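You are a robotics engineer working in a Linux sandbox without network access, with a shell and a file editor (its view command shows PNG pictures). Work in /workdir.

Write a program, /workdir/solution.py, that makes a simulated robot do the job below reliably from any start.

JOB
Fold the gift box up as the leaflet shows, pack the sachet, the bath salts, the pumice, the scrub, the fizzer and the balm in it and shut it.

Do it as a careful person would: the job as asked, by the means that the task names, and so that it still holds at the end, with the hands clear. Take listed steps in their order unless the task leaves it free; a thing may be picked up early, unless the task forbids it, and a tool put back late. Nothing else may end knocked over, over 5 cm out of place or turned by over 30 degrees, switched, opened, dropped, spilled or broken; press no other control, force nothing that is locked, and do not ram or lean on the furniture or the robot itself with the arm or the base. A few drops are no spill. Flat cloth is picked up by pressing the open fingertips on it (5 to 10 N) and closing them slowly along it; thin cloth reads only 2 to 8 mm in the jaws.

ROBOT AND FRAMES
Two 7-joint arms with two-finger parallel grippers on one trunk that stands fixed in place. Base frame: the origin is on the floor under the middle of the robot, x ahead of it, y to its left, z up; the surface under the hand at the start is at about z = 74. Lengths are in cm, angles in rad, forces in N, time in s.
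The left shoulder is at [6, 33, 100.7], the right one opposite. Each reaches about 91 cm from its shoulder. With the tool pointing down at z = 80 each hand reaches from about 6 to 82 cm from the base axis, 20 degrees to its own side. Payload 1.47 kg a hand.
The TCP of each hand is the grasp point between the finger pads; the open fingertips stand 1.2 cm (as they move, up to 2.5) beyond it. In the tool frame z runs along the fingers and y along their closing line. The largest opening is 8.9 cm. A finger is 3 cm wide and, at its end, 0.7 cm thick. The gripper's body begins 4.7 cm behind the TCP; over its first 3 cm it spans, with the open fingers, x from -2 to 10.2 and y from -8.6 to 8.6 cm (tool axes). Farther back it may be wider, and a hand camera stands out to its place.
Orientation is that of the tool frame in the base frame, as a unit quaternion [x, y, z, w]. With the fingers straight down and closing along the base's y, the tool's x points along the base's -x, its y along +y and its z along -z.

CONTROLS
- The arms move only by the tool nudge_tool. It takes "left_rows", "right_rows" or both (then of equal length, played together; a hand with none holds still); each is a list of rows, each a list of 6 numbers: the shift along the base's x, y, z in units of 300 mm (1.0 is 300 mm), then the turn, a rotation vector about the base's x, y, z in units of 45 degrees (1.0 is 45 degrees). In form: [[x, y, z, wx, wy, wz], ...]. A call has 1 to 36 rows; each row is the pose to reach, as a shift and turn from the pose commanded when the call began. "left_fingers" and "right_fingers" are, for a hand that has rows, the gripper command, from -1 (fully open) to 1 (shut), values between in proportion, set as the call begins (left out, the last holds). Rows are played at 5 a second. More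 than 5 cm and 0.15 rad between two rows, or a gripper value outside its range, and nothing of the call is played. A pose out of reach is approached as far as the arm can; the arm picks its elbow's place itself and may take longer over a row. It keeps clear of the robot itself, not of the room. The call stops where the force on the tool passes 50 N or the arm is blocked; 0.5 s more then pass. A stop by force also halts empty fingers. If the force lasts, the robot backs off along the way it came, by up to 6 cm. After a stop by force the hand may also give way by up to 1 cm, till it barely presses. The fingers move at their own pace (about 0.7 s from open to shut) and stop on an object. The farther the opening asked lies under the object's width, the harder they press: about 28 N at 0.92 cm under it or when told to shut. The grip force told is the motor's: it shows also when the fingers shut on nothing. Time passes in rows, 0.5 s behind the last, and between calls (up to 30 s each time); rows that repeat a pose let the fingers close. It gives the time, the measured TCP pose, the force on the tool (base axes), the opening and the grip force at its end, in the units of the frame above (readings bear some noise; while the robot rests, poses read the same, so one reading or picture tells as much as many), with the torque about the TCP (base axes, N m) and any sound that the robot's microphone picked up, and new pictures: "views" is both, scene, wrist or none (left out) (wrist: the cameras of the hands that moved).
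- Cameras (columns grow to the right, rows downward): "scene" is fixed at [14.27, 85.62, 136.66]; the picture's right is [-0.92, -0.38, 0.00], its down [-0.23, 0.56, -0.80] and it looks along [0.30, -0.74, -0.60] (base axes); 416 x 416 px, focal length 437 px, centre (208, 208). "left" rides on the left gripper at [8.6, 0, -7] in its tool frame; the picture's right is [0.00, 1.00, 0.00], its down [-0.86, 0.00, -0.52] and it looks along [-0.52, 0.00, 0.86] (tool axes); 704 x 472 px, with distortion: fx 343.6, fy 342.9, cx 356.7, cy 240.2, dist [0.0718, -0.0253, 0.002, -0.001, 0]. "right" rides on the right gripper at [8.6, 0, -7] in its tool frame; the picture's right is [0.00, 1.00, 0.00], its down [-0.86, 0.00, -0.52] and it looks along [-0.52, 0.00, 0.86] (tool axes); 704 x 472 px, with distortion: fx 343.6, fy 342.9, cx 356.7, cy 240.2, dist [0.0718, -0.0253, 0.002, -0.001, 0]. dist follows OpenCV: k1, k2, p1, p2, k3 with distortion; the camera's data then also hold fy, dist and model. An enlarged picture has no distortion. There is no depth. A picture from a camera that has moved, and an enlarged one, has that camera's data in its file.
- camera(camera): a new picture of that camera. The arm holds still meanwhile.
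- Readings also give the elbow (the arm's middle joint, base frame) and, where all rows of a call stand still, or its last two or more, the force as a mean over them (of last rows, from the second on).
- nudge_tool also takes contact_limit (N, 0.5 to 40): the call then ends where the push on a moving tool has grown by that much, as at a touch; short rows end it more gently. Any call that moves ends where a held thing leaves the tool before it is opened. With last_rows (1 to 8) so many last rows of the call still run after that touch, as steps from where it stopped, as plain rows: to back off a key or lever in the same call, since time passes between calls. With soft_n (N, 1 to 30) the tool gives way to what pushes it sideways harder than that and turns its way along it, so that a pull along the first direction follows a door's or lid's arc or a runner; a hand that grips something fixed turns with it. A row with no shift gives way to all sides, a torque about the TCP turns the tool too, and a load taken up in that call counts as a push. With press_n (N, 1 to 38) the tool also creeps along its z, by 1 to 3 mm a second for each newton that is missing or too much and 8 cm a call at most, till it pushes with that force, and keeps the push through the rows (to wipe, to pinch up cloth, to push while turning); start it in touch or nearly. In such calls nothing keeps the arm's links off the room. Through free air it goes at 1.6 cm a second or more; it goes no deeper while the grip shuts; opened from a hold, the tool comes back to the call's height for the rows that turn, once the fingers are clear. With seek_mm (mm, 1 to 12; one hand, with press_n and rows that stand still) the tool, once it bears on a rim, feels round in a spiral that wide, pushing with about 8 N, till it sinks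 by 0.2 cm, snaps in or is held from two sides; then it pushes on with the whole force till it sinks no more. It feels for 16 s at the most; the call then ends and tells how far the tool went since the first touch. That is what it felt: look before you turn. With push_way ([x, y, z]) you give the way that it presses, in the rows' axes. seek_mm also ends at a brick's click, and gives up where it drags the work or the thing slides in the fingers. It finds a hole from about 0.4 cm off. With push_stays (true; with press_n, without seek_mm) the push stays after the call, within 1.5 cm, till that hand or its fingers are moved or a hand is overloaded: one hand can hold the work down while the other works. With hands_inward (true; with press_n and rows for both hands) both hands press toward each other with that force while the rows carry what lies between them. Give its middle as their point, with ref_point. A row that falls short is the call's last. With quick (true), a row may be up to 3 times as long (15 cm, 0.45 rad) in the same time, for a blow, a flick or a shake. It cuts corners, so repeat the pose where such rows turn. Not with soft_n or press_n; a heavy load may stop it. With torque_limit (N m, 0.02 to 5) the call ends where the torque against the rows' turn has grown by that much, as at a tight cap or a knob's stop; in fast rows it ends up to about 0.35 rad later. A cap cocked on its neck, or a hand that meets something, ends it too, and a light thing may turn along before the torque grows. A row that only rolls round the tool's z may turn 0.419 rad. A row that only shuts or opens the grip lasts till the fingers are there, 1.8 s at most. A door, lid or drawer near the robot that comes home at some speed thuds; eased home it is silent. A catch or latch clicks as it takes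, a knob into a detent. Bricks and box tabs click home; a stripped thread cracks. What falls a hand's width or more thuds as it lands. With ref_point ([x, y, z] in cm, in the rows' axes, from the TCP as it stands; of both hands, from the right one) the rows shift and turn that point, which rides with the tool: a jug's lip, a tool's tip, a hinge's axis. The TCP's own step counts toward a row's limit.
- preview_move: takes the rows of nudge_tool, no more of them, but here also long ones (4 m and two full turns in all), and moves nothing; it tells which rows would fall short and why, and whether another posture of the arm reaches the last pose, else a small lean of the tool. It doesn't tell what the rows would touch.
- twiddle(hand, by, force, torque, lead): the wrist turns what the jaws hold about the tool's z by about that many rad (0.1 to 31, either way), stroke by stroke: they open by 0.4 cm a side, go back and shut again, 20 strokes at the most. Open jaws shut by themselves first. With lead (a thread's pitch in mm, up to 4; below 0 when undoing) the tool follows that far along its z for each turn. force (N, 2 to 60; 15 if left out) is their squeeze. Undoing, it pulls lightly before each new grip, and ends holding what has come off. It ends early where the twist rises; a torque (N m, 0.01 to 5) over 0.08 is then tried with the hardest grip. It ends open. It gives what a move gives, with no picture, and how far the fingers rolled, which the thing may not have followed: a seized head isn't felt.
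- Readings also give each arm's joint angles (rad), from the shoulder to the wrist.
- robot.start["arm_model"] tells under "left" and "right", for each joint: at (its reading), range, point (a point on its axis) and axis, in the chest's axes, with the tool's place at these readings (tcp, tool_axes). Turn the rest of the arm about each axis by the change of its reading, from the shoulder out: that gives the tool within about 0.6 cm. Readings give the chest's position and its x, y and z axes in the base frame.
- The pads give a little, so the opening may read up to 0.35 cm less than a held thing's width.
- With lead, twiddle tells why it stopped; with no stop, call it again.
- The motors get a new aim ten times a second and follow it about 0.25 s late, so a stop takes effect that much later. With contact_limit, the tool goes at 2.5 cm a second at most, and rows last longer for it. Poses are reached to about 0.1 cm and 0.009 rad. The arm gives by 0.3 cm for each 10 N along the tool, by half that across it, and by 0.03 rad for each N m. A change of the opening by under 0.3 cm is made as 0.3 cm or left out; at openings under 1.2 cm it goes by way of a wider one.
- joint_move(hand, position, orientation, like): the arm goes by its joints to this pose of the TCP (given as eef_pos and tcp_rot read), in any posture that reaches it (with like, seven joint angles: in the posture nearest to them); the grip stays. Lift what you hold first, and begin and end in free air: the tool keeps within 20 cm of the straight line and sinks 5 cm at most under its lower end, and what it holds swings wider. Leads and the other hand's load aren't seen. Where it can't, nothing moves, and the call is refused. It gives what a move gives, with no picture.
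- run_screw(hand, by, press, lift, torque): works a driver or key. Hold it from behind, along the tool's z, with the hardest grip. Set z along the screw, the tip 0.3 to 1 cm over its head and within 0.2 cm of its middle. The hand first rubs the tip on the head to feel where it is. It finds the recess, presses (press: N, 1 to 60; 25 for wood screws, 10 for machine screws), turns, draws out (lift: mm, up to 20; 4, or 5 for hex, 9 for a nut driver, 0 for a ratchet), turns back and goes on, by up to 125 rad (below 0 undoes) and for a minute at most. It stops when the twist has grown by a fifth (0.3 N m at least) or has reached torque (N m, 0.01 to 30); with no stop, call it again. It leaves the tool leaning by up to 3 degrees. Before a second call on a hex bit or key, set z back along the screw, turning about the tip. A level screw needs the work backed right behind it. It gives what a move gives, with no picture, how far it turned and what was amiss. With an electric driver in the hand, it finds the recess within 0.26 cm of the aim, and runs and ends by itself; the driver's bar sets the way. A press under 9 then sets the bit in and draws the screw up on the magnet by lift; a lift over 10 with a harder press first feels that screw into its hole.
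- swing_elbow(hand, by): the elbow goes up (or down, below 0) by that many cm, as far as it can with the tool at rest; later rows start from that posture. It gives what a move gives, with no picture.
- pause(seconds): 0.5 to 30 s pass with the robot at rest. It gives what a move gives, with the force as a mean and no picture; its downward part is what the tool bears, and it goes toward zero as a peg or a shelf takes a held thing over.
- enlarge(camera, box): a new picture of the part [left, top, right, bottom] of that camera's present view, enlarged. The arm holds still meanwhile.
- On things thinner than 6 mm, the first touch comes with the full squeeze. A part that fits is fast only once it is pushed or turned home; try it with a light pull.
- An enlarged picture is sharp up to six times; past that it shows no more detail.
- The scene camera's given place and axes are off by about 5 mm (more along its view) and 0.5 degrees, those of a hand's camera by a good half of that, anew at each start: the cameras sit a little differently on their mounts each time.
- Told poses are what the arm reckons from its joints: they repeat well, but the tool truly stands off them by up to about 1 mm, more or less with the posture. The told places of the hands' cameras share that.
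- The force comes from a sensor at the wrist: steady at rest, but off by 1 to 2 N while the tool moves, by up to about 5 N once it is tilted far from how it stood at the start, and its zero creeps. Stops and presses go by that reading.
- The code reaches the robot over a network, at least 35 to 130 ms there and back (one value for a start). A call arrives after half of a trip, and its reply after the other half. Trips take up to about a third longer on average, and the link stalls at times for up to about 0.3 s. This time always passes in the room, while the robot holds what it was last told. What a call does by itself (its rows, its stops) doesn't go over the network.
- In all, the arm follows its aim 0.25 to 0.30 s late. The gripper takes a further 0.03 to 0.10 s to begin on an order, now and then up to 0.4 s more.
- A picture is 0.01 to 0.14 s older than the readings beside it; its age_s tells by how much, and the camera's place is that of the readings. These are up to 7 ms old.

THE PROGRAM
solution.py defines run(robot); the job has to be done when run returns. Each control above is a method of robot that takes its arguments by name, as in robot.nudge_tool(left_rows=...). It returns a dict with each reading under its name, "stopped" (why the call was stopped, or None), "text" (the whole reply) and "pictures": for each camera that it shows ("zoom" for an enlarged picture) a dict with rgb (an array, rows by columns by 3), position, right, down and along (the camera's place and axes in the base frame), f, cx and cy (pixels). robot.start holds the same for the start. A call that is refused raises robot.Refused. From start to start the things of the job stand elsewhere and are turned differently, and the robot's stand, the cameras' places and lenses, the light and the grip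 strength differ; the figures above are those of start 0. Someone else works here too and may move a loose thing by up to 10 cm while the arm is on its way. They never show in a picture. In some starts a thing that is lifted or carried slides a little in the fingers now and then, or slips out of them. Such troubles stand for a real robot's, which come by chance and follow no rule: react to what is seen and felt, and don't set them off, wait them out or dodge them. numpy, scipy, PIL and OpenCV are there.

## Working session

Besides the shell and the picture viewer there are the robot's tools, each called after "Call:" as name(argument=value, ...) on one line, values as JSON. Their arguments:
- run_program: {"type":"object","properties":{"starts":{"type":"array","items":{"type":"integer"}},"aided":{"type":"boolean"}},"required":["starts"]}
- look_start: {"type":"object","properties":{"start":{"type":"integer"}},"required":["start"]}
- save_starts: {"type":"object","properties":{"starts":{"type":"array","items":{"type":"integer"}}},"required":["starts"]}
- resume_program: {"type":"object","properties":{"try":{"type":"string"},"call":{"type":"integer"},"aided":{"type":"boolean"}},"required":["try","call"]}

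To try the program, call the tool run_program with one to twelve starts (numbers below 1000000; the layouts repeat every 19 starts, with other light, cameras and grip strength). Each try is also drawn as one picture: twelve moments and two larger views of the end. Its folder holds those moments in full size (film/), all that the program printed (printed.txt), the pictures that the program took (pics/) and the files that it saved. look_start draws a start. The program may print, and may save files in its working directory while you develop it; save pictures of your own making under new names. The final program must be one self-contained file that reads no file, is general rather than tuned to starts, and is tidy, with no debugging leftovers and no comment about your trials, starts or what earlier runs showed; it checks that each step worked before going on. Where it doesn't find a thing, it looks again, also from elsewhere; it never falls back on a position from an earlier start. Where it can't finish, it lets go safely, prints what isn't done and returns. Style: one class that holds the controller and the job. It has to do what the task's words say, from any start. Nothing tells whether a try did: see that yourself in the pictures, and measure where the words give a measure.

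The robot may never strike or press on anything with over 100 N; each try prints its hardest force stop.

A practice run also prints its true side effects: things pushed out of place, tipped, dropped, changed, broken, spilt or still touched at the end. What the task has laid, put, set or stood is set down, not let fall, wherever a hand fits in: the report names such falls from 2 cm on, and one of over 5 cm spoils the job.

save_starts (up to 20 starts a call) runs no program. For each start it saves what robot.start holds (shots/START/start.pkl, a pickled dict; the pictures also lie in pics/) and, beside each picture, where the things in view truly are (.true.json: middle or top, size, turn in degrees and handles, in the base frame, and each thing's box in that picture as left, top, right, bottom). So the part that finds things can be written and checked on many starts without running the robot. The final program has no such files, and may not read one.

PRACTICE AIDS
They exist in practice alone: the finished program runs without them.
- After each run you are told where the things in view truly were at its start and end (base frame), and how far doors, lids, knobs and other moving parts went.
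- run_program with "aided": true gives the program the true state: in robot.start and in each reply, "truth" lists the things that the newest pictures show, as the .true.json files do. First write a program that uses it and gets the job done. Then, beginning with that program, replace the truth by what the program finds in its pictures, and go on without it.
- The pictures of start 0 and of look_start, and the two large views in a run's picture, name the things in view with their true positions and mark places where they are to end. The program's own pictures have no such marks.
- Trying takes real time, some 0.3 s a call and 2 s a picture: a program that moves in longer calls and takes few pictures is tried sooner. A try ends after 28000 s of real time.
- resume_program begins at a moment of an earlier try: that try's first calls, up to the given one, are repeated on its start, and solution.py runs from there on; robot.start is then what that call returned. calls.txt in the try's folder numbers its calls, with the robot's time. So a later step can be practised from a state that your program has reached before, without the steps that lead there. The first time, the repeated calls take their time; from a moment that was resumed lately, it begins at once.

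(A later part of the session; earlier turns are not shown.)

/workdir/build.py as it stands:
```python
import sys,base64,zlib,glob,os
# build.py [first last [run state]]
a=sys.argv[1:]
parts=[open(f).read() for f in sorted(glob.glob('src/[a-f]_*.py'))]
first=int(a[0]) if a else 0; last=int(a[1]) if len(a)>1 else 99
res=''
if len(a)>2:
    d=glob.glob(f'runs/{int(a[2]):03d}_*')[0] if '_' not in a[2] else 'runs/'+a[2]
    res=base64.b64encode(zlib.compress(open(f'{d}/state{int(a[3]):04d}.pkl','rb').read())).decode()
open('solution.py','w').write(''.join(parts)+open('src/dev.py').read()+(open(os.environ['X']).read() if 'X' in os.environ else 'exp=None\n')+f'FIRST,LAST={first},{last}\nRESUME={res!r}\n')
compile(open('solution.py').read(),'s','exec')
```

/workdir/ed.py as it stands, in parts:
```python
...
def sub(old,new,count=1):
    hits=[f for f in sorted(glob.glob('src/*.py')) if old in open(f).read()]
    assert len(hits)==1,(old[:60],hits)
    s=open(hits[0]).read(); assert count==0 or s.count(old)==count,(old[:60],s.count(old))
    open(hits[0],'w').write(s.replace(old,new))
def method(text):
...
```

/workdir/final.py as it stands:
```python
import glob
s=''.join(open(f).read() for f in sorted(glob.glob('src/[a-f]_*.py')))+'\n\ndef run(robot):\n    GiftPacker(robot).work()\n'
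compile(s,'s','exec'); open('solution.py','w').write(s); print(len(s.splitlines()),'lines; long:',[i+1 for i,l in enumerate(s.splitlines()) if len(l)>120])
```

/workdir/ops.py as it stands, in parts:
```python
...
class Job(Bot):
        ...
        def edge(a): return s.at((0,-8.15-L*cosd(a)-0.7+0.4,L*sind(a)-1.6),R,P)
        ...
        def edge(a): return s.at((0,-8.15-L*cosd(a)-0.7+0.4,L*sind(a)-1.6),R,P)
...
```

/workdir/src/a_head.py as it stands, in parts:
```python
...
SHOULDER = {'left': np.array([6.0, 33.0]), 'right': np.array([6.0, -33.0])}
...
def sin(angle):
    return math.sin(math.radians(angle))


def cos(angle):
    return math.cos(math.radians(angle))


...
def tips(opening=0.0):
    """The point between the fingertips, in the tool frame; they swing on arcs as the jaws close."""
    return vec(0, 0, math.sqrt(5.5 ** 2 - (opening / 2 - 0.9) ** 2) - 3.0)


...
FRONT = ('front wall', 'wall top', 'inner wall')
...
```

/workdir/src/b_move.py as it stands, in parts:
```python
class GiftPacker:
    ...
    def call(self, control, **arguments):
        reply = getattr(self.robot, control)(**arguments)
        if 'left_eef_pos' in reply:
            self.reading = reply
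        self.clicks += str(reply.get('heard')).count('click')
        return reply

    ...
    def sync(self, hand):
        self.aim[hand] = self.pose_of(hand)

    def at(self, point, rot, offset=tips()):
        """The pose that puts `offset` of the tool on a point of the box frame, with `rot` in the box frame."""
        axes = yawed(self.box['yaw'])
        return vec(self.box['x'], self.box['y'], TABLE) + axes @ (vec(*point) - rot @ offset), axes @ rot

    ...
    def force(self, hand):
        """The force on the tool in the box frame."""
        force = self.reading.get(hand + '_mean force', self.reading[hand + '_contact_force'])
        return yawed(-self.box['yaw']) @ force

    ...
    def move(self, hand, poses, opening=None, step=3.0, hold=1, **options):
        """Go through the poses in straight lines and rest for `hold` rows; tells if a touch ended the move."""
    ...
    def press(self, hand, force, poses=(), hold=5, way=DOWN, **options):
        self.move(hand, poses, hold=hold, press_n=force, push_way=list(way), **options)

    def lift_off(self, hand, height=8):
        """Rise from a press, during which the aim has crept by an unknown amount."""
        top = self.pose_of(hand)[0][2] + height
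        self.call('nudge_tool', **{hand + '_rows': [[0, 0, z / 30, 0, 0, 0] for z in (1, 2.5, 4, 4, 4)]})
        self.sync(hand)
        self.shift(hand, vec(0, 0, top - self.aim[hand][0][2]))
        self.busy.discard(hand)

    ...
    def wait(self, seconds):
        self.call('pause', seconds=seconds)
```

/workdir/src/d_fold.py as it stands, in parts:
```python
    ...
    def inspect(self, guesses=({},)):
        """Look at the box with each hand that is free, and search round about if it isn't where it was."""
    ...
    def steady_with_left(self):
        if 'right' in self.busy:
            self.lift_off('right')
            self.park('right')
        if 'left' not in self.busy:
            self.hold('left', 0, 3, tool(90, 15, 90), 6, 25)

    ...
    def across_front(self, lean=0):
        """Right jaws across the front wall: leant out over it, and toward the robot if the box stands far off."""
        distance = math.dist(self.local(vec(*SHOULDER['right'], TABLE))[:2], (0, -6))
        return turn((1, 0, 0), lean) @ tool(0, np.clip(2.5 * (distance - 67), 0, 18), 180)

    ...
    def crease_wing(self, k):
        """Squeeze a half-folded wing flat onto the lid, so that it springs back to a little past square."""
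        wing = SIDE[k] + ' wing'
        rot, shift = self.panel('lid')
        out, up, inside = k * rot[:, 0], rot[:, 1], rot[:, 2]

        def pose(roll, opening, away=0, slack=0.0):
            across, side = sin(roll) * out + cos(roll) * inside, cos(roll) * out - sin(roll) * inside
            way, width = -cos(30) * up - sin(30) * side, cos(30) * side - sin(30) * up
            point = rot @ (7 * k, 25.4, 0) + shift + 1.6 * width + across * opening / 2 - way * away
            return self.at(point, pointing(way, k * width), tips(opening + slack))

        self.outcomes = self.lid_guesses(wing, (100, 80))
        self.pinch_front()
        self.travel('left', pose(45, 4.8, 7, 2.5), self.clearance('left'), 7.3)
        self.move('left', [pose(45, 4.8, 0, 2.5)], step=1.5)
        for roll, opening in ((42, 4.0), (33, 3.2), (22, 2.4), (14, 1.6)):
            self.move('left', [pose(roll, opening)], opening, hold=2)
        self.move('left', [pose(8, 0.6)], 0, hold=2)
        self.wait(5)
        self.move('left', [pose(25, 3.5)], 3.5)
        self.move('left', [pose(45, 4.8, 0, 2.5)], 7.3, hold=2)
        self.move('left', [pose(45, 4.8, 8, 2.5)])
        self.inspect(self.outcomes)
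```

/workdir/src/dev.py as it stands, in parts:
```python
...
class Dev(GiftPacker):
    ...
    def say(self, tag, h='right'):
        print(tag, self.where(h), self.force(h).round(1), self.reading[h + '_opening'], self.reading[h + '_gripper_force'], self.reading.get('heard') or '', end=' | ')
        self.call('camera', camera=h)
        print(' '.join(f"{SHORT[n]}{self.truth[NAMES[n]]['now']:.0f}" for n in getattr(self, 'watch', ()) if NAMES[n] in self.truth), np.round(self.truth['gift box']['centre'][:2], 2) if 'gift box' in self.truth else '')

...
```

Call:
resume_program(try="117_start410", call=341, aided=true)

```text
start 410: the program ran to its end; ended at 598 s after 41 calls; force stops 0; side effects: gift box is still touched; picture: runs/119_start410/film.png
truly, at the start (base frame, cm): gift box middle [38.5, 17.1, 74.1], turned 4.0 degrees; sachet middle [57.0, -16.2, 75.6], turned -91.0 degrees; gift box inside top [38.5, 17.2, 74.3], turned 4.0 degrees; bath salts middle [38.7, -23.1, 75.7], turned -100.0 degrees; pumice middle [48.2, -15.2, 75.5], turned -95.0 degrees; scrub middle [39.5, -14.5, 75.6], turned -103.0 degrees; fizzer middle [56.2, -24.8, 75.6], turned -95.0 degrees; balm middle [47.4, -24.0, 75.4], turned -85.0 degrees; gift box leaflet middle [65.5, 15.9, 87.3], turned -98.0 degrees; pink toiletry tray middle [47.8, -19.6, 74.6], turned -95.0 degrees; gift box right front ear middle [51.2, 7.1, 74.1], turned to -0.0 degrees (shut 90.0, open 0.0); gift box right side middle [50.5, 17.9, 74.1], turned to 0.0 degrees (shut 90.0, open 0.0); gift box front wall middle [39.2, 6.5, 74.1], turned to -0.0 degrees (shut 90.0, open 0.0); gift box wall top middle [39.4, 3.8, 74.1], turned to -0.0 degrees (shut 90.0, open 0.0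); gift box inner wall middle [39.5, 1.1, 74.1], turned to 0.0 degrees (shut 90.0, open 0.0); gift box right back ear middle [49.8, 28.4, 74.1], turned to 0.0 degrees (shut 90.0, open 0.0)
truly, at the end (base frame, cm): gift box middle [36.7, 20.3, 74.1], turned -2.0 degrees; sachet middle [57.0, -16.2, 75.6], turned -91.0 degrees; gift box inside top [36.7, 20.4, 74.3], turned -2.0 degrees; bath salts middle [38.7, -23.1, 75.7], turned -100.0 degrees; pumice middle [48.2, -15.2, 75.5], turned -95.0 degrees; scrub middle [39.5, -14.5, 75.6], turned -103.0 degrees; fizzer middle [56.2, -24.8, 75.6], turned -95.0 degrees; balm middle [47.4, -24.0, 75.4], turned -85.0 degrees; gift box back wall middle [37.2, 30.8, 74.2], turned to 0.1 degrees (shut 90.0, open 0.0); gift box left back ear middle [30.2, 28.5, 76.5], turned to 87.1 degrees (shut 90.0, open 0.0); gift box right back ear middle [44.1, 28.0, 76.7], turned to 84.7 degrees (shut 90.0, open 0.0); gift box left side middle [27.2, 20.7, 76.6], turned to 91.5 degrees (shut 90.0, open 0.0); gift box inner wall middle [36.4, 11.7, 79.2], turned to 59.5 degrees (shut 90.0, open 0.0); gift box right side middle [46.5, 19.9, 76.6], turned to 87.3 degrees (shut 90.0, open 0.0); gift box wall top middle [36.3, 9.3, 78.3], turned to 54.2 degrees (shut 90.0, open 0.0); gift box front wall middle [36.3, 10.6, 76.1], turned to 52.5 degrees (shut 90.0, open 0.0)
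truly, parts that move: gift box right front ear turns from 90 (shut) to 0 (open) degrees: -0 at the start, -0 to 96.1 on the way, 85.4 at the end; gift box right side turns from 90 (shut) to 0 (open) degrees: 0 at the start, 0 to 87.3 on the way, 87.3 at the end; gift box front wall turns from 90 (shut) to 0 (open) degrees: -0 at the start, -0 to 90.9 on the way, 52.5 at the end; gift box wall top turns from 90 (shut) to 0 (open) degrees: -0 at the start, -0 to 96.7 on the way, 54.2 at the end; gift box inner wall turns from 90 (shut) to 0 (open) degrees: 0 at the start, 0 to 70.4 on the way, 59.5 at the end; gift box right back ear turns from 90 (shut) to 0 (open) degrees: 0 at the start, 0 to 84.7 on the way, 84.7 at the end; gift box left back ear turns from 90 (shut) to 0 (open) degrees: 87.1 at the start, 87.1 to 87.1 on the way, 87.1 at the end; gift box back wall turns from 90 (shut) to 0 (open) degrees: 0 at the start, 0 to 0.1 on the way, 0.1 at the end
20.28320381053035
90 [ 0.   -8.22  5.35] [ 0.9 -5.2  0.8] 0.0 20.1  | fwr88 wt36 iw70 [36.6 20.2]
(-7.85, 5.15, 30) [ 0.08 -8.02  5.35] [-0.  -6.5  2.6] 0.0 20.7  | fwr90 wt40 iw70 [36.6 20.2]
(-7.6, 4.85, 15) [ 0.11 -7.93  5.33] [-2.4 -9.8  8.1] 0.0 20.9  | fwr91 wt50 iw70 [36.7 20.2]
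(-7.5, 4.6, 0) [ 0.14 -7.84  5.38] [ -4.4 -10.   13.5] 0.0 19.8  | fwr91 wt52 iw68 [36.7 20.2]
(-7.4, 4.5, -8) [ 0.18 -7.76  5.39] [ -4.5 -10.9  15.2] 0.0 20.2  | fwr91 wt55 iw66 [36.7 20.3]
(-7.3, 4.4, -14) [ 0.23 -7.7   5.3 ] [ -4.7 -11.5  18.3] 0.0 20.2  | fwr91 wt64 iw66 [36.7 20.3]
held [ 0.41 -7.29  4.91] [ -8.  -13.3  33.9] 0.0 20.8  | fwr91 wt97 iw59 [36.7 20.3]
off [-0.06 -7.29 12.97] [-0.4  1.2 -0. ] 0.0 20.9  | fwr52 wt54 iw60 [36.7 20.3]
done 323 597.7
```

```bash
cd /workdir && cat > e12.py <<'E'
from ed import *
method('''
    def crease_top(self):
        """Push the front wall upright with the shut fingertips, and press the narrow wall top down onto the ears.

        The fingers end leant inward, so that they bear on the wall top alone and not on the front wall's edge.
        """
        first = self.box['front wall'] - 20
        path = [(-14, 5.2 * sin(first), 45),
                *((-8.2 - 5.2 * cos(a), 0.05 + 5.2 * sin(a), 45) for a in np.linspace(first, 90, 7)),
                (-7.85, 5.15, 30), (-7.6, 4.85, 15), (-7.5, 4.6, 0), (-7.4, 4.5, -8), (-7.3, 4.4, -14)]
        self.approach('right', (0, -14, 10), self.across_front(45), tips(), 0)
        self.move('right', [self.at((0, y, z), self.across_front(lean)) for y, z, lean in path], step=1)
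        self.press('right', 35, hold=35)
        self.lift_off('right')
''')
E
python3 e12.py; cat > x.py <<'E'
def exp(j):
    for h in SHOULDER: j.sync(h)
    j.busy=set(); j.inspect([dict(zip(FRONT,(52,36,68)))]); j.watch=FRONT
    j.steady_with_left(); print(j.force('left'))
    ap=j.approach; lo=j.lift_off
    def approach(*a): ap(*a); j.box['y']=20.2+DY
    def lift(*a): j.say(f'held L{j.force("left")}'); j.call('camera',camera='scene'); lo(*a)
    j.approach=approach; j.lift_off=lift
    j.crease_top(); j.wait(3); j.say('off')
DY=-0.25
E
X=x.py python3 build.py 0 0 117_start410 282
```

```text
(no output)
```

Call:
resume_program(try="117_start410", call=341, aided=true)

```text
start 410: the program ran to its end; ended at 593 s after 31 calls; force stops 0; side effects: gift box is still touched; picture: runs/120_start410/film.png
truly, at the start (base frame, cm): gift box middle [38.5, 17.1, 74.1], turned 4.0 degrees; sachet middle [57.0, -16.2, 75.6], turned -91.0 degrees; gift box inside top [38.5, 17.2, 74.3], turned 4.0 degrees; bath salts middle [38.7, -23.1, 75.7], turned -100.0 degrees; pumice middle [48.2, -15.2, 75.5], turned -95.0 degrees; scrub middle [39.5, -14.5, 75.6], turned -103.0 degrees; fizzer middle [56.2, -24.8, 75.6], turned -95.0 degrees; balm middle [47.4, -24.0, 75.4], turned -85.0 degrees; gift box leaflet middle [65.5, 15.9, 87.3], turned -98.0 degrees; pink toiletry tray middle [47.8, -19.6, 74.6], turned -95.0 degrees; gift box right front ear middle [51.2, 7.1, 74.1], turned to -0.0 degrees (shut 90.0, open 0.0); gift box right side middle [50.5, 17.9, 74.1], turned to 0.0 degrees (shut 90.0, open 0.0); gift box front wall middle [39.2, 6.5, 74.1], turned to -0.0 degrees (shut 90.0, open 0.0); gift box wall top middle [39.4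, 3.8, 74.1], turned to -0.0 degrees (shut 90.0, open 0.0); gift box inner wall middle [39.5, 1.1, 74.1], turned to 0.0 degrees (shut 90.0, open 0.0); gift box right back ear middle [49.8, 28.4, 74.1], turned to 0.0 degrees (shut 90.0, open 0.0)
truly, at the end (base frame, cm): gift box middle [36.7, 20.2, 74.1], turned -2.0 degrees; sachet middle [57.0, -16.2, 75.6], turned -91.0 degrees; gift box inside top [36.7, 20.4, 74.3], turned -2.0 degrees; bath salts middle [38.7, -23.1, 75.7], turned -100.0 degrees; pumice middle [48.2, -15.2, 75.5], turned -95.0 degrees; scrub middle [39.5, -14.5, 75.6], turned -103.0 degrees; fizzer middle [56.2, -24.8, 75.6], turned -95.0 degrees; balm middle [47.4, -24.0, 75.4], turned -85.0 degrees; gift box back wall middle [37.2, 30.8, 74.2], turned to 0.0 degrees (shut 90.0, open 0.0); gift box left back ear middle [30.2, 28.5, 76.5], turned to 87.1 degrees (shut 90.0, open 0.0); gift box right back ear middle [44.1, 28.0, 76.7], turned to 84.7 degrees (shut 90.0, open 0.0); gift box inner wall middle [36.3, 11.4, 79.6], turned to 57.1 degrees (shut 90.0, open 0.0); gift box left side middle [27.1, 20.7, 76.6], turned to 91.6 degrees (shut 90.0, open 0.0); gift box right side middle [46.5, 19.8, 76.6], turned to 87.3 degrees (shut 90.0, open 0.0); gift box wall top middle [36.2, 9.2, 78.3], turned to 45.8 degrees (shut 90.0, open 0.0); gift box front wall middle [36.3, 10.6, 76.1], turned to 52.5 degrees (shut 90.0, open 0.0)
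truly, parts that move: gift box right front ear turns from 90 (shut) to 0 (open) degrees: -0 at the start, -0 to 95.9 on the way, 85.3 at the end; gift box right side turns from 90 (shut) to 0 (open) degrees: 0 at the start, 0 to 87.3 on the way, 87.3 at the end; gift box front wall turns from 90 (shut) to 0 (open) degrees: -0 at the start, -0 to 90.9 on the way, 52.5 at the end; gift box wall top turns from 90 (shut) to 0 (open) degrees: -0 at the start, -0 to 84 on the way, 45.8 at the end; gift box inner wall turns from 90 (shut) to 0 (open) degrees: 0 at the start, 0 to 70.4 on the way, 57.1 at the end; gift box right back ear turns from 90 (shut) to 0 (open) degrees: 0 at the start, 0 to 84.7 on the way, 84.7 at the end; gift box left back ear turns from 90 (shut) to 0 (open) degrees: 87.1 at the start, 87.1 to 87.1 on the way, 87.1 at the end; gift box back wall turns from 90 (shut) to 0 (open) degrees: 0 at the start, 0 to 0.1 on the way, 0 at the end
[-5.61 -0.04 23.9 ]
held L[-4.76  2.55 26.14] [ 0.12 -7.48  5.1 ] [-10.8 -14.8  34.2] 0.0 20.9  | fwr91 wt84 iw53 [36.7 20.3]
off [-0.04 -7.34 13.07] [-0.4  1.2  0. ] 0.0 20.5  | fwr52 wt46 iw57 [36.7 20.2]
done 313 592.7
```

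```bash
cd /workdir && cat > e13.py <<'E'
from ed import *
method('''
    def crease_top(self):
        """Push the front wall upright with the shut fingertips, and press the narrow wall top down onto the ears.

        The fingers end leant inward, so that they bear on the wall top alone and not on the front wall's edge.
        """
        def pose(y, z, lean):
            return self.at((0, y, z), self.across_front(lean))

        first = self.box['front wall'] - 20
        self.approach('right', (0, -14, 10), self.across_front(45), tips(), 0)
        self.move('right', [pose(-14, 5.2 * sin(first), 45)]
                  + [pose(-8.2 - 5.2 * cos(a), 0.05 + 5.2 * sin(a), 45) for a in np.linspace(first, 90, 7)]
                  + [pose(-7.85, 5.15, 30), pose(-7.6, 4.85, 15), pose(-7.5, 4.6, 0), pose(-7.3, 4.4, -14)], step=1)
        for y in (-7.3, -7.1):
            self.press('right', 35, [pose(y, 4.4, -14)], hold=30)
        self.lift_off('right')
''')
E
python3 e13.py; cat > x.py <<'E'
def exp(j):
    for h in SHOULDER: j.sync(h)
    j.busy=set(); j.inspect([dict(zip(FRONT,(52,36,68)))]); j.watch=FRONT
    j.steady_with_left(); print(j.force('left'))
    ap=j.approach; lo=j.lift_off
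    def approach(*a): ap(*a); j.box['y']=20.2+DY
    def lift(*a): j.say(f'held L{j.force("left")}'); lo(*a)
    j.approach=approach; j.lift_off=lift
    j.crease_top(); j.wait(3); j.say('off'); del j.approach, j.lift_off
    j.inspect([dict(zip(FRONT,(52,55,55)))])
DY=0.3
E
X=x.py python3 build.py 3 4 117_start410 282
```

```text
(no output)
```

Call:
resume_program(try="117_start410", call=341, aided=true)

```text
start 410: the program ran to its end; ended at 703 s after 108 calls; force stops 0; side effects: none; picture: runs/121_start410/film.png
truly, at the start (base frame, cm): gift box middle [38.5, 17.1, 74.1], turned 4.0 degrees; sachet middle [57.0, -16.2, 75.6], turned -91.0 degrees; gift box inside top [38.5, 17.2, 74.3], turned 4.0 degrees; bath salts middle [38.7, -23.1, 75.7], turned -100.0 degrees; pumice middle [48.2, -15.2, 75.5], turned -95.0 degrees; scrub middle [39.5, -14.5, 75.6], turned -103.0 degrees; fizzer middle [56.2, -24.8, 75.6], turned -95.0 degrees; balm middle [47.4, -24.0, 75.4], turned -85.0 degrees; gift box leaflet middle [65.5, 15.9, 87.3], turned -98.0 degrees; pink toiletry tray middle [47.8, -19.6, 74.6], turned -95.0 degrees; gift box right front ear middle [51.2, 7.1, 74.1], turned to -0.0 degrees (shut 90.0, open 0.0); gift box right side middle [50.5, 17.9, 74.1], turned to 0.0 degrees (shut 90.0, open 0.0); gift box front wall middle [39.2, 6.5, 74.1], turned to -0.0 degrees (shut 90.0, open 0.0); gift box wall top middle [39.4, 3.8, 74.1], turned to -0.0 degrees (shut 90.0, open 0.0); gift box inner wall middle [39.5, 1.1, 74.1], turned to 0.0 degrees (shut 90.0, open 0.0); gift box right back ear middle [49.8, 28.4, 74.1], turned to 0.0 degrees (shut 90.0, open 0.0)
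truly, at the end (base frame, cm): gift box middle [37.0, 20.1, 74.1], turned -3.0 degrees; sachet middle [57.0, -16.2, 75.6], turned -91.0 degrees; gift box inside top [37.0, 20.3, 74.3], turned -3.0 degrees; bath salts middle [38.7, -23.1, 75.7], turned -100.0 degrees; pumice middle [48.2, -15.2, 75.5], turned -95.0 degrees; scrub middle [39.5, -14.5, 75.6], turned -103.0 degrees; fizzer middle [56.2, -24.8, 75.6], turned -95.0 degrees; balm middle [47.4, -24.0, 75.4], turned -85.0 degrees; gift box wall top middle [36.6, 12.3, 78.9], turned to 90.6 degrees (shut 90.0, open 0.0); gift box left back ear middle [30.5, 28.4, 76.5], turned to 87.1 degrees (shut 90.0, open 0.0); gift box right front ear middle [43.3, 11.9, 76.6], turned to 89.6 degrees (shut 90.0, open 0.0); gift box front wall middle [36.5, 11.9, 76.6], turned to 89.4 degrees (shut 90.0, open 0.0); gift box right back ear middle [44.3, 27.8, 76.6], turned to 84.7 degrees (shut 90.0, open 0.0); gift box inner wall middle [36.6, 12.7, 76.6], turned to 88.5 degrees (shut 90.0, open 0.0); gift box back wall middle [37.5, 30.7, 74.2], turned to 0.0 degrees (shut 90.0, open 0.0); gift box left side middle [27.4, 20.6, 76.6], turned to 91.5 degrees (shut 90.0, open 0.0)
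truly, parts that move: gift box right front ear turns from 90 (shut) to 0 (open) degrees: -0 at the start, -0 to 94.1 on the way, 89.6 at the end; gift box right side turns from 90 (shut) to 0 (open) degrees: 0 at the start, 0 to 89.5 on the way, 89.5 at the end; gift box front wall turns from 90 (shut) to 0 (open) degrees: -0 at the start, -0 to 90.9 on the way, 89.4 at the end; gift box wall top turns from 90 (shut) to 0 (open) degrees: -0 at the start, -0 to 91.2 on the way, 90.6 at the end; gift box inner wall turns from 90 (shut) to 0 (open) degrees: 0 at the start, 0 to 110.6 on the way, 88.5 at the end; gift box right back ear turns from 90 (shut) to 0 (open) degrees: 0 at the start, 0 to 84.7 on the way, 84.7 at the end; gift box left back ear turns from 90 (shut) to 0 (open) degrees: 87.1 at the start, 87.1 to 87.1 on the way, 87.1 at the end; gift box back wall turns from 90 (shut) to 0 (open) degrees: 0 at the start, 0 to 0.1 on the way, 0 at the end
[-6.19 -0.11 23.86]
held L[-2.95  5.08 24.21] [ 0.35 -6.7   4.04] [-5.8 -9.2 35. ] 0.0 20.3  | fwr89 wt88 iw75 [36.8 20.3]
off [-0.03 -7.1  12.  ] [-0.4  1.  -0.1] 0.0 20.3  | fwr53 wt50 iw69 [36.8 20.3]
done 390 702.4
```

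```bash
cd /workdir && python3 - <<'E'
from ed import *
sub("        self.move('left', [pose(8, 0.6)], 0, hold=2)\n        self.wait(5)","        self.wait(5)")
sub("((42, 4.0), (33, 3.2), (22, 2.4), (14, 1.6)):","((42, 4.0), (33, 3.2), (22, 2.4), (14, 1.6), (9, 0.85)):")
sub("Squeeze a half-folded wing flat onto the lid,","Squeeze a half-folded wing nearly flat onto the lid,")
E
python3 build.py 5 8 117_start438 476; grep "== moving" runs/117_start438/log.txt
```

```text
417 t651 == moving the box within reach
459 t726 == moving the box within reach
493 t790 == moving the box within reach
527 t853 == moving the box within reach
```

Call:
resume_program(try="117_start438", call=476, aided=true)

```text
start 438: the program ran to its end; ended at 910 s after 86 calls; force stops 0; side effects: gift box front is still touched; gift box inner is still touched; picture: runs/122_start438/film.png
truly, at the start (base frame, cm): gift box middle [67.9, 23.4, 74.1], turned 38.0 degrees; sachet middle [58.6, -13.4, 75.6], turned 65.0 degrees; gift box inside top [67.8, 23.6, 74.3], turned 38.0 degrees; bath salts middle [78.1, -14.5, 75.7], turned 56.0 degrees; pumice middle [66.2, -17.9, 75.5], turned 61.0 degrees; scrub middle [74.0, -22.0, 75.6], turned 53.0 degrees; fizzer middle [62.8, -5.8, 75.6], turned 61.0 degrees; balm middle [70.5, -10.2, 75.4], turned 71.0 degrees; gift box left back ear middle [51.9, 24.2, 74.1], turned to 0.0 degrees (shut 90.0, open 0.0); gift box left side middle [58.4, 16.0, 74.1], turned to 0.0 degrees (shut 90.0, open 0.0); gift box left lid wing middle [46.2, 33.0, 74.1], turned to 0.0 degrees (shut 90.0, open 0.0); gift box back wall middle [61.3, 31.7, 74.1], turned to -0.0 degrees (shut 90.0, open 0.0); gift box lid middle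 [55.1, 39.6, 74.1], turned to -0.0 degrees (shut 90.0, open 0.0); gift box left front ear middle [65.1, 7.5, 74.1], turned to -0.0 degrees (shut 90.0, open 0.0); gift box front wall middle [74.4, 15.1, 74.1], turned to -0.0 degrees (shut 90.0, open 0.0); gift box lid flap middle [49.2, 47.2, 74.1], turned to 0.0 degrees (shut 90.0, open 0.0)
truly, at the end (base frame, cm): gift box middle [57.9, 13.9, 74.2], turned 33.0 degrees; sachet middle [58.6, -13.4, 75.6], turned 65.0 degrees; gift box inside top [57.8, 14.1, 74.3], turned 33.0 degrees; bath salts middle [78.1, -14.5, 75.7], turned 56.0 degrees; pumice middle [66.2, -17.9, 75.5], turned 61.0 degrees; scrub middle [74.0, -22.0, 75.6], turned 53.0 degrees; fizzer middle [62.8, -5.8, 75.6], turned 61.0 degrees; balm middle [70.5, -10.2, 75.4], turned 71.0 degrees; gift box wall top middle [62.2, 7.4, 79.0], turned to 90.2 degrees (shut 90.0, open 0.0); gift box inner wall middle [62.0, 7.7, 76.7], turned to 90.4 degrees (shut 90.0, open 0.0); gift box front wall middle [62.4, 7.1, 76.6], turned to 89.5 degrees (shut 90.0, open 0.0); gift box left side middle [49.8, 8.6, 76.6], turned to 89.3 degrees (shut 90.0, open 0.0); gift box right side middle [66.0, 19.3, 76.7], turned to 89.3 degrees (shut 90.0, open 0.0); gift box left back ear middle [47.6, 16.8, 76.6], turned to 85.7 degrees (shut 90.0, open 0.0); gift box right back ear middle [59.3, 24.5, 76.6], turned to 84.4 degrees (shut 90.0, open 0.0); gift box back wall middle [52.3, 22.4, 75.5], turned to 34.5 degrees (shut 90.0, open 0.0)
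truly, parts that move: gift box left back ear turns from 90 (shut) to 0 (open) degrees: 0 at the start, -36 to 146.4 on the way, 85.7 at the end; gift box left side turns from 90 (shut) to 0 (open) degrees: 0 at the start, 0 to 148.5 on the way, 89.3 at the end; gift box left lid wing turns from 90 (shut) to 0 (open) degrees: 0 at the start, 0 to 0.1 on the way, 0.1 at the end; gift box back wall turns from 90 (shut) to 0 (open) degrees: -0 at the start, -0 to 34.5 on the way, 34.5 at the end; gift box lid turns from 90 (shut) to 0 (open) degrees: -0 at the start, -0 to 52.4 on the way, 24.1 at the end; gift box left front ear turns from 90 (shut) to 0 (open) degrees: -0 at the start, -36 to 148.7 on the way, 89.6 at the end; gift box front wall turns from 90 (shut) to 0 (open) degrees: -0 at the start, -0 to 90.6 on the way, 89.5 at the end; gift box lid flap turns from 90 (shut) to 0 (open) degrees: 0 at the start, -18.2 to 24.5 on the way, -4.8 at the end
run > fold_lid > ensure > ensure RuntimeError('the far wing has failed')
```

```bash
cd /workdir && grep "look" runs/122_start438/log.txt | grep -o "^[0-9]* \|[nf]wg[0-9/]*" | tr '\n' ' ' | cut -c1-400; echo; sed -n '/== shutting/,$p' runs/122_start438/log.txt | sed -E 's/(g[0-9]+) \[.*$/\1/' | cut -c1-110 | head -30; echo;  sed -n '/== shutting/,$p' runs/117_start438/log.txt | sed -E 's/(g[0-9]+) \[.*$/\1/' | cut -c1-110 | head -22
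```

```text
494  fwg82 511  fwg86 528  fwg87 545  fwg86 562  fwg89 


718 t1125 == shutting the lid
719 t1126    . move r [-4.38 -4.71 17.44] [-0.2 -0.2 -0.6] 8.89 g0
720 t1128    . move r [-2.25 -8.77 14.8 ] [-0.6 -0.3 -0.4] 0.0 g20
721 t1129    . tuck_elbow r [-2.32 -8.76 14.8 ] [-0.8 -0.6 -0.2] 0.0 g20
721 t1129 SWING [11.19, -15.11, 123.91] [8.0, -8.22, 117.09]
722 t1130    . move r [  0.   -13.01  12.64] [-1.  -0.7 -0.7] 0.0 g20
723 t1132    . move r [ -0.02 -13.08   8.97] [-1.1 -0.5 -0.6] 0.0 g20
724 t1132 look59 r 182/186 58.23 14.06 -0.3 e(-0.1 0.2 -0.3) fwr88 wt88 iw92 bw28 l21 fl53/56 nw90 nfe85/90 nb
725 t1134    . move r [-0.04 -8.75  3.5 ] [-1.  -0.7 -0.6] 0.0 g19
726 t1135    . move l [ 1.03 22.06 30.76] [-0.1  1.3  0.1] 2.99 g0
727 t1138    . move l [ 0.03 29.56 23.69] [-1.5  0.7  0.4] 0.0 g21
728 t1140    . move l [-0.04 29.55  2.44] [-1.2  0.8  0.5] 0.0 g21
729 t1143    . move l [-0.02 16.56  5.86] [-1.   1.8  2.2] 0.0 g21
730 t1148    . move l [0.03 7.62 5.83] [-1.1  5.4  2.2] 0.0 g20
731 t1149    . move l [-0.01  7.33  5.47] [-1.3  4.2  5. ] 0.0 g20
732 t1151    . move l [0.02 7.25 5.26] [-5.1  2.7 13.3] 0.0 g20
733 t1154    . move r [-0.08 -6.1  13.61] [-0.8  0.3 -0.1] 3.41 g0
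734 t1160    . move r [-0.03 -5.3   6.77] [-0.9 -3.7  0.7] 3.43 g2
735 t1164    . move r [-0.04 -6.15  5.15] [ 0.2 -0.   1.4] 3.41 g0
736 t1165    . move r [-0.09 -6.1   5.07] [-2.7 -1.5  9.8] 3.48 g2
737 t1167    . shut_lid l [-0.02  7.29  8.31] [-1.1  0.9  0.4] 0.0 g21
738 t1168    . move l [-0.03  7.32 13.3 ] [-0.8  0.9 -0.2] 0.0 g21
```

```bash
cd /workdir && sed -E 's/(g[0-9]+) \[.*$/\1/' runs/122_start438/log.txt | cut -c1-170 | head -44; echo; sed -n '/^476 t760 ==/,/^493 .*==/p' runs/117_start438/log.txt | sed -E 's/(g[0-9]+) \[.*$/\1/' | cut -c1-170
```

```text
476 t760 spot [58. 14.]
476 t760 spot [58. 14.]
476 t760 == moving the box within reach
476 t760 == the far wing
476 t760 == the far wing
477 t761    . move l [12.77 18.17 30.67] [ 1.6  0.8 -0.1] 2.47 g0
478 t764    . move l [12.02 23.12 22.62] [0.  2.1 0.8] 7.28 g0
479 t766    . move l [11.92 23.17 16.06] [-0.4  2.4  1.6] 7.28 g0
480 t767    . move l [ 9.47 17.62 12.52] [-0.   2.2  1. ] 7.28 g0
481 t768    . move l [ 9.41 18.32 12.75] [0.2 2.5 1.1] 4.0 g0
482 t770    . move l [ 9.15 18.34 12.81] [1.3 2.6 1.5] 3.2 g0
483 t771    . move l [ 8.9  18.36 12.84] [1.6 2.8 1.2] 2.29 g2
484 t773 STOP stopped in row 3 (left hand): the held thing left the tool; the commanded pose is now the measured one
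484 t773    . move l [ 8.74 18.49 12.74] [1.6 2.6 1.2] 1.64 g2
485 t774    . move l [ 8.65 18.53 12.76] [1.1 2.6 0.7] 1.69 g2
486 t775    . move l [ 8.51 18.7  12.61] [1.  2.4 1.6] 1.09 g8
487 t781    . crease_wing l [ 8.51 18.69 12.61] [1.1 2.7 1.9] 1.09 g7
487 t781    . crease_wing r [ 0.04 -7.81  2.43] [-1.9 -1.1 -0.4] 0.96 g26
488 t782    . move l [ 9.   17.94 12.97] [-0.2  2.1  0. ] 3.51 g1
489 t783    . move l [ 9.41 17.66 12.51] [-0.1  2.4  0.8] 7.33 g0
490 t785    . move l [12.29 23.96 16.68] [-0.3  2.5  1.3] 7.33 g0
491 t786    . move l [12.23 23.93 22.6 ] [0.1 2.3 0.9] 7.33 g0
492 t790    . move l [12.66 18.03 30.7 ] [1.6 0.7 0. ] 7.33 g0
493 t791    . move l [12.76 18.13 30.7 ] [1.5 0.8 0.2] 7.33 g0
494 t791 look0 l 250/283 57.75 13.87 33.3 e(-0.1 -0.1 0.3) fwr89 wt88/90 iw92 bw37/0 l23 fl-3/-5 nw91 nfe85/90 nbe86 fw88 ffe84/90 fbe84 fwg82
495 t792    . move l [13.25 17.87 30.7 ] [1.4 0.8 0.4] 7.33 g0
496 t796    . move l [11.86 22.19 23.29] [-0.2  2.1  0.8] 7.33 g0
497 t797    . move l [11.89 22.21 16.87] [-0.   1.8  1.3] 7.33 g0
498 t799    . move l [ 9.39 17.03 12.94] [0.1 2.5 1.5] 7.33 g0
499 t800    . move l [ 9.33 17.62 13.3 ] [0.3 2.4 1.1] 4.03 g0
500 t802    . move l [ 9.08 17.66 13.28] [1.5 2.1 1.2] 3.25 g1
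501 t803    . move l [ 8.8  17.72 13.35] [1.9 2.5 1.1] 2.29 g1
502 t804    . move l [ 8.63 17.79 13.36] [2.2 2.6 1.3] 1.64 g1
503 t806    . move l [ 8.52 17.98 13.22] [1.7 2.4 1.1] 0.83 g7
504 t812    . crease_wing l [ 8.52 17.97 13.22] [1.6 2.3 1.1] 0.83 g7
504 t812    . crease_wing r [ 0.09 -7.85  2.45] [-2.4 -0.8  0. ] 0.99 g26
505 t813    . move l [ 9.02 17.27 13.44] [0.4 2.  0.5] 3.48 g1
506 t815    . move l [ 9.41 16.99 13.  ] [0.1 2.  1. ] 7.28 g0
507 t816    . move l [12.22 22.98 17.53] [0.  1.9 1.2] 7.28 g0
508 t817    . move l [12.22 22.99 23.32] [0.3 1.9 0.8] 7.28 g0
509 t820    . move l [12.94 17.8  30.69] [ 1.7  0.3 -0.3] 7.28 g0
510 t821    . move l [12.95 17.79 30.7 ] [ 1.6  0.4 -0.2] 7.28 g0
511 t821 look1 l 253/287 57.75 13.87 33.2 e(-0.1 -0.0 0.2) fwr89 wt88/90 iw92 bw36/0 l23/25 fl-3/-5 nw91 nfe85/90 nbe86 fw88 ffe84/90 fbe84 fwg86
512 t822    . move l [12.95 17.8  30.7 ] [ 1.6  0.5 -0.1] 7.28 g0

476 t760 == the far wing
477 t762    . move l [12.78 18.16 30.67] [ 1.6  0.8 -0.1] 2.47 g0
478 t764    . move l [11.97 23.1  22.64] [-0.4  2.   1. ] 7.28 g0
479 t766    . move l [12.   23.13 16.09] [0.1 2.4 1.5] 7.28 g0
480 t768    . move l [ 9.45 17.63 12.47] [0.  2.5 0.9] 7.28 g0
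481 t769    . move l [ 9.46 18.34 12.68] [0.1 2.  1. ] 4.0 g0
482 t770    . move l [ 9.14 18.3  12.84] [1.3 2.6 1.4] 3.2 g0
483 t772    . move l [ 8.88 18.42 12.85] [2.2 2.9 1.3] 2.44 g1
484 t774    . move l [ 8.73 18.52 12.77] [2.4 2.6 1.4] 1.64 g1
485 t775    . move l [ 8.54 18.79 12.57] [1.9 2.5 1.1] 0.44 g24
486 t780    . crease_wing l [ 8.58 18.77 12.55] [1.3 2.6 1. ] 0.44 g24
486 t780    . crease_wing r [ 0.06 -7.86  2.43] [-2.3 -1.4 -0.3] 0.99 g26
487 t782    . move l [ 9.09 18.03 12.99] [-0.8  2.4  0.5] 3.48 g0
488 t783    . move l [ 9.52 17.66 12.51] [0.  2.2 1. ] 7.28 g0
489 t785    . move l [12.37 23.94 16.63] [-0.5  2.3  0.8] 7.28 g0
490 t786    . move l [12.34 23.96 22.56] [0.1 2.6 0.7] 7.28 g0
491 t790    . move l [12.86 18.1  30.67] [1.8 1.2 0. ] 7.28 g0
492 t790    . move l [12.86 18.09 30.66] [1.7 1.2 0.1] 7.28 g0
493 t790 look47 l 254/287 57.89 13.98 32.3 e(-0.1 -0.0 0.3) fwr89 wt88/90 iw92 bw34/0 l22 fl-3/-5 nw91 nfe85/90 nbe86 fw88 ffe84/90 fbe84 fwg99/101
493 t790 spot [58. 14.]
493 t790 == moving the box within reach
```

```bash
cd /workdir && python3 - <<'E'
from ed import *
sub("        self.wait(5)\n        self.move('left', [pose(25, 3.5)], 3.5)","        self.move('left', [pose(8, 0.6)], 0, hold=6)\n        self.move('left', [pose(25, 3.5)], 3.5)")
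sub("((42, 4.0), (33, 3.2), (22, 2.4), (14, 1.6), (9, 0.85)):","((42, 4.0), (33, 3.2), (22, 2.4), (14, 1.6)):")
sub("Squeeze a half-folded wing nearly flat onto the lid,","Squeeze a half-folded wing flat onto the lid,")
E
python3 build.py 5 8 117_start438 476
```

```text
(no output)
```

Call:
resume_program(try="117_start438", call=476, aided=true)

```text
start 438: the program ran to its end; ended at 1257 s after 342 calls; force stops 0; side effects: none; picture: runs/123_start438/film.png
truly, at the start (base frame, cm): gift box middle [67.9, 23.4, 74.1], turned 38.0 degrees; sachet middle [58.6, -13.4, 75.6], turned 65.0 degrees; gift box inside top [67.8, 23.6, 74.3], turned 38.0 degrees; bath salts middle [78.1, -14.5, 75.7], turned 56.0 degrees; pumice middle [66.2, -17.9, 75.5], turned 61.0 degrees; scrub middle [74.0, -22.0, 75.6], turned 53.0 degrees; fizzer middle [62.8, -5.8, 75.6], turned 61.0 degrees; balm middle [70.5, -10.2, 75.4], turned 71.0 degrees; gift box left back ear middle [51.9, 24.2, 74.1], turned to 0.0 degrees (shut 90.0, open 0.0); gift box left side middle [58.4, 16.0, 74.1], turned to 0.0 degrees (shut 90.0, open 0.0); gift box left lid wing middle [46.2, 33.0, 74.1], turned to 0.0 degrees (shut 90.0, open 0.0); gift box back wall middle [61.3, 31.7, 74.1], turned to -0.0 degrees (shut 90.0, open 0.0); gift box lid middle [55.1, 39.6, 74.1], turned to -0.0 degrees (shut 90.0, open 0.0); gift box left front ear middle [65.1, 7.5, 74.1], turned to -0.0 degrees (shut 90.0, open 0.0); gift box front wall middle [74.4, 15.1, 74.1], turned to -0.0 degrees (shut 90.0, open 0.0); gift box lid flap middle [49.2, 47.2, 74.1], turned to 0.0 degrees (shut 90.0, open 0.0)
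truly, at the end (base frame, cm): gift box middle [58.6, 13.4, 74.1], turned -1.0 degrees; gift box inside top [58.6, 13.6, 74.3], turned -1.0 degrees; gift box wall top middle [58.4, 5.5, 79.0], turned to 88.7 degrees (shut 90.0, open 0.0); gift box right front ear middle [65.2, 5.4, 76.6], turned to 89.6 degrees (shut 90.0, open 0.0); gift box front wall middle [58.4, 5.2, 76.6], turned to 89.4 degrees (shut 90.0, open 0.0); gift box lid flap middle [58.4, 6.4, 76.9], turned to 87.2 degrees (shut 90.0, open 0.0); gift box inner wall middle [58.4, 5.9, 76.6], turned to 90.5 degrees (shut 90.0, open 0.0); pink toiletry tray middle [68.3, -14.0, 74.6], turned 61.0 degrees; gift box lid middle [58.6, 14.1, 78.9], turned to 92.4 degrees (shut 90.0, open 0.0); gift box right lid wing middle [67.6, 13.6, 77.1], turned to 96.3 degrees (shut 90.0, open 0.0); gift box right side middle [68.3, 13.2, 76.6], turned to 89.2 degrees (shut 90.0, open 0.0); gift box left lid wing middle [49.6, 14.0, 77.1], turned to 96.1 degrees (shut 90.0, open 0.0); gift box left side middle [48.9, 13.6, 76.6], turned to 89.3 degrees (shut 90.0, open 0.0); gift box right back ear middle [65.7, 21.1, 76.6], turned to 89.4 degrees (shut 90.0, open 0.0); gift box back wall middle [58.8, 21.6, 76.6], turned to 87.9 degrees (shut 90.0, open 0.0); gift box leaflet middle [99.3, 15.0, 87.3], turned -90.0 degrees
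truly, parts that move: gift box left back ear turns from 90 (shut) to 0 (open) degrees: 0 at the start, 0 to 90.1 on the way, 89.4 at the end; gift box left side turns from 90 (shut) to 0 (open) degrees: 0 at the start, 0 to 89.3 on the way, 89.3 at the end; gift box left lid wing turns from 90 (shut) to 0 (open) degrees: 0 at the start, 0 to 172 on the way, 96.1 at the end; gift box back wall turns from 90 (shut) to 0 (open) degrees: -0 at the start, -0 to 90.6 on the way, 87.9 at the end; gift box lid turns from 90 (shut) to 0 (open) degrees: -0 at the start, -0 to 92.4 on the way, 92.4 at the end; gift box left front ear turns from 90 (shut) to 0 (open) degrees: -0 at the start, -0 to 90 on the way, 89.6 at the end; gift box front wall turns from 90 (shut) to 0 (open) degrees: -0 at the start, -0 to 90.5 on the way, 89.4 at the end; gift box lid flap turns from 90 (shut) to 0 (open) degrees: 0 at the start, -16.9 to 111.3 on the way, 87.2 at the end
packing the fizzer: stopped in row 4 (right hand): the held thing left the tool; the commanded pose is now the measured one
packing the fizzer: the jaws have missed it
done 818 1257.2
```

```bash
cd /workdir && grep "look" runs/123_start438/log.txt | grep -o "^[0-9]* \|[nf]wg[0-9/]*" | tr '\n' ' ' | cut -c1-300; echo; sed -n '/== shutting/,$p' runs/123_start438/log.txt | sed -E 's/(g[0-9]+) \[.*$/\1/' | cut -c1-110 | head -24 | tail -14
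```

```text
492  fwg89 508  fwg95 511  fwg95 525  nwg79 fwg95 542  nwg91 fwg95 558  nwg98 fwg96 572  nwg98 fwg96 604  nwg98 fwg96 625  nwg98 fwg96 646  nwg98 fwg96 668  nwg98 fwg96 699  nwg98 fwg97 736  nwg98 fwg97 755  nwg98 fwg97 775  nwg98 fwg97 794  nwg96 fwg96 818  nwg96 fwg96 

797 t1216    . move l [-0.04 29.38 23.71] [-1.2  0.5  0.5] 0.0 g20
798 t1218    . move l [-0.09 29.4   2.46] [-1.   0.8  0.2] 0.0 g21
799 t1221    . move l [-0.   16.48  5.86] [0.1 2.  2.1] 0.0 g21
800 t1226    . move l [-0.03  7.45  5.84] [-1.5  5.6  2. ] 0.0 g20
801 t1227    . move l [-0.02  7.24  5.54] [-1.9  4.2  5.2] 0.0 g20
802 t1229    . move l [0.01 7.13 5.31] [-5.9  2.8 13.4] 0.0 g20
803 t1232    . move r [-0.02 -6.   13.68] [-0.6 -0.2  0.1] 3.41 g0
804 t1238    . move r [ 0.05 -5.28  6.77] [-0.4 -3.8  0.6] 3.43 g2
805 t1241    . move r [-0.03 -6.17  5.17] [-0.2  0.1  1.1] 3.41 g0
806 t1243    . move r [ 0.   -6.03  5.09] [-3.2 -1.3  9.6] 3.43 g2
807 t1245    . shut_lid l [-0.07  7.18  8.3 ] [-0.8  1.   0.4] 0.0 g21
808 t1246    . move l [-0.07  7.28 13.22] [-1.   1.   0.4] 0.0 g21
809 t1248    . shut_lid r [ 0.02 -6.08  8.28] [-0.6  0.   0. ] 3.41 g0
810 t1249    . move r [ 0.02 -6.1  13.09] [-0.2  0.1  0.2] 3.41 g0
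```

```bash
cd /workdir && python3 - <<'E'
from ed import *
sub("        self.move('left', [pose(8, 0.6)], 0, hold=6)\n","        self.move('left', [pose(8, 0.6)], 0, hold=2)\n        self.wait(3)\n")
E
python3 final.py && cp solution.py final_v4.py && diff final_v3.py final_v4.py | grep -c '^[<>]'
```

```text
1432 lines; long: []
57
```

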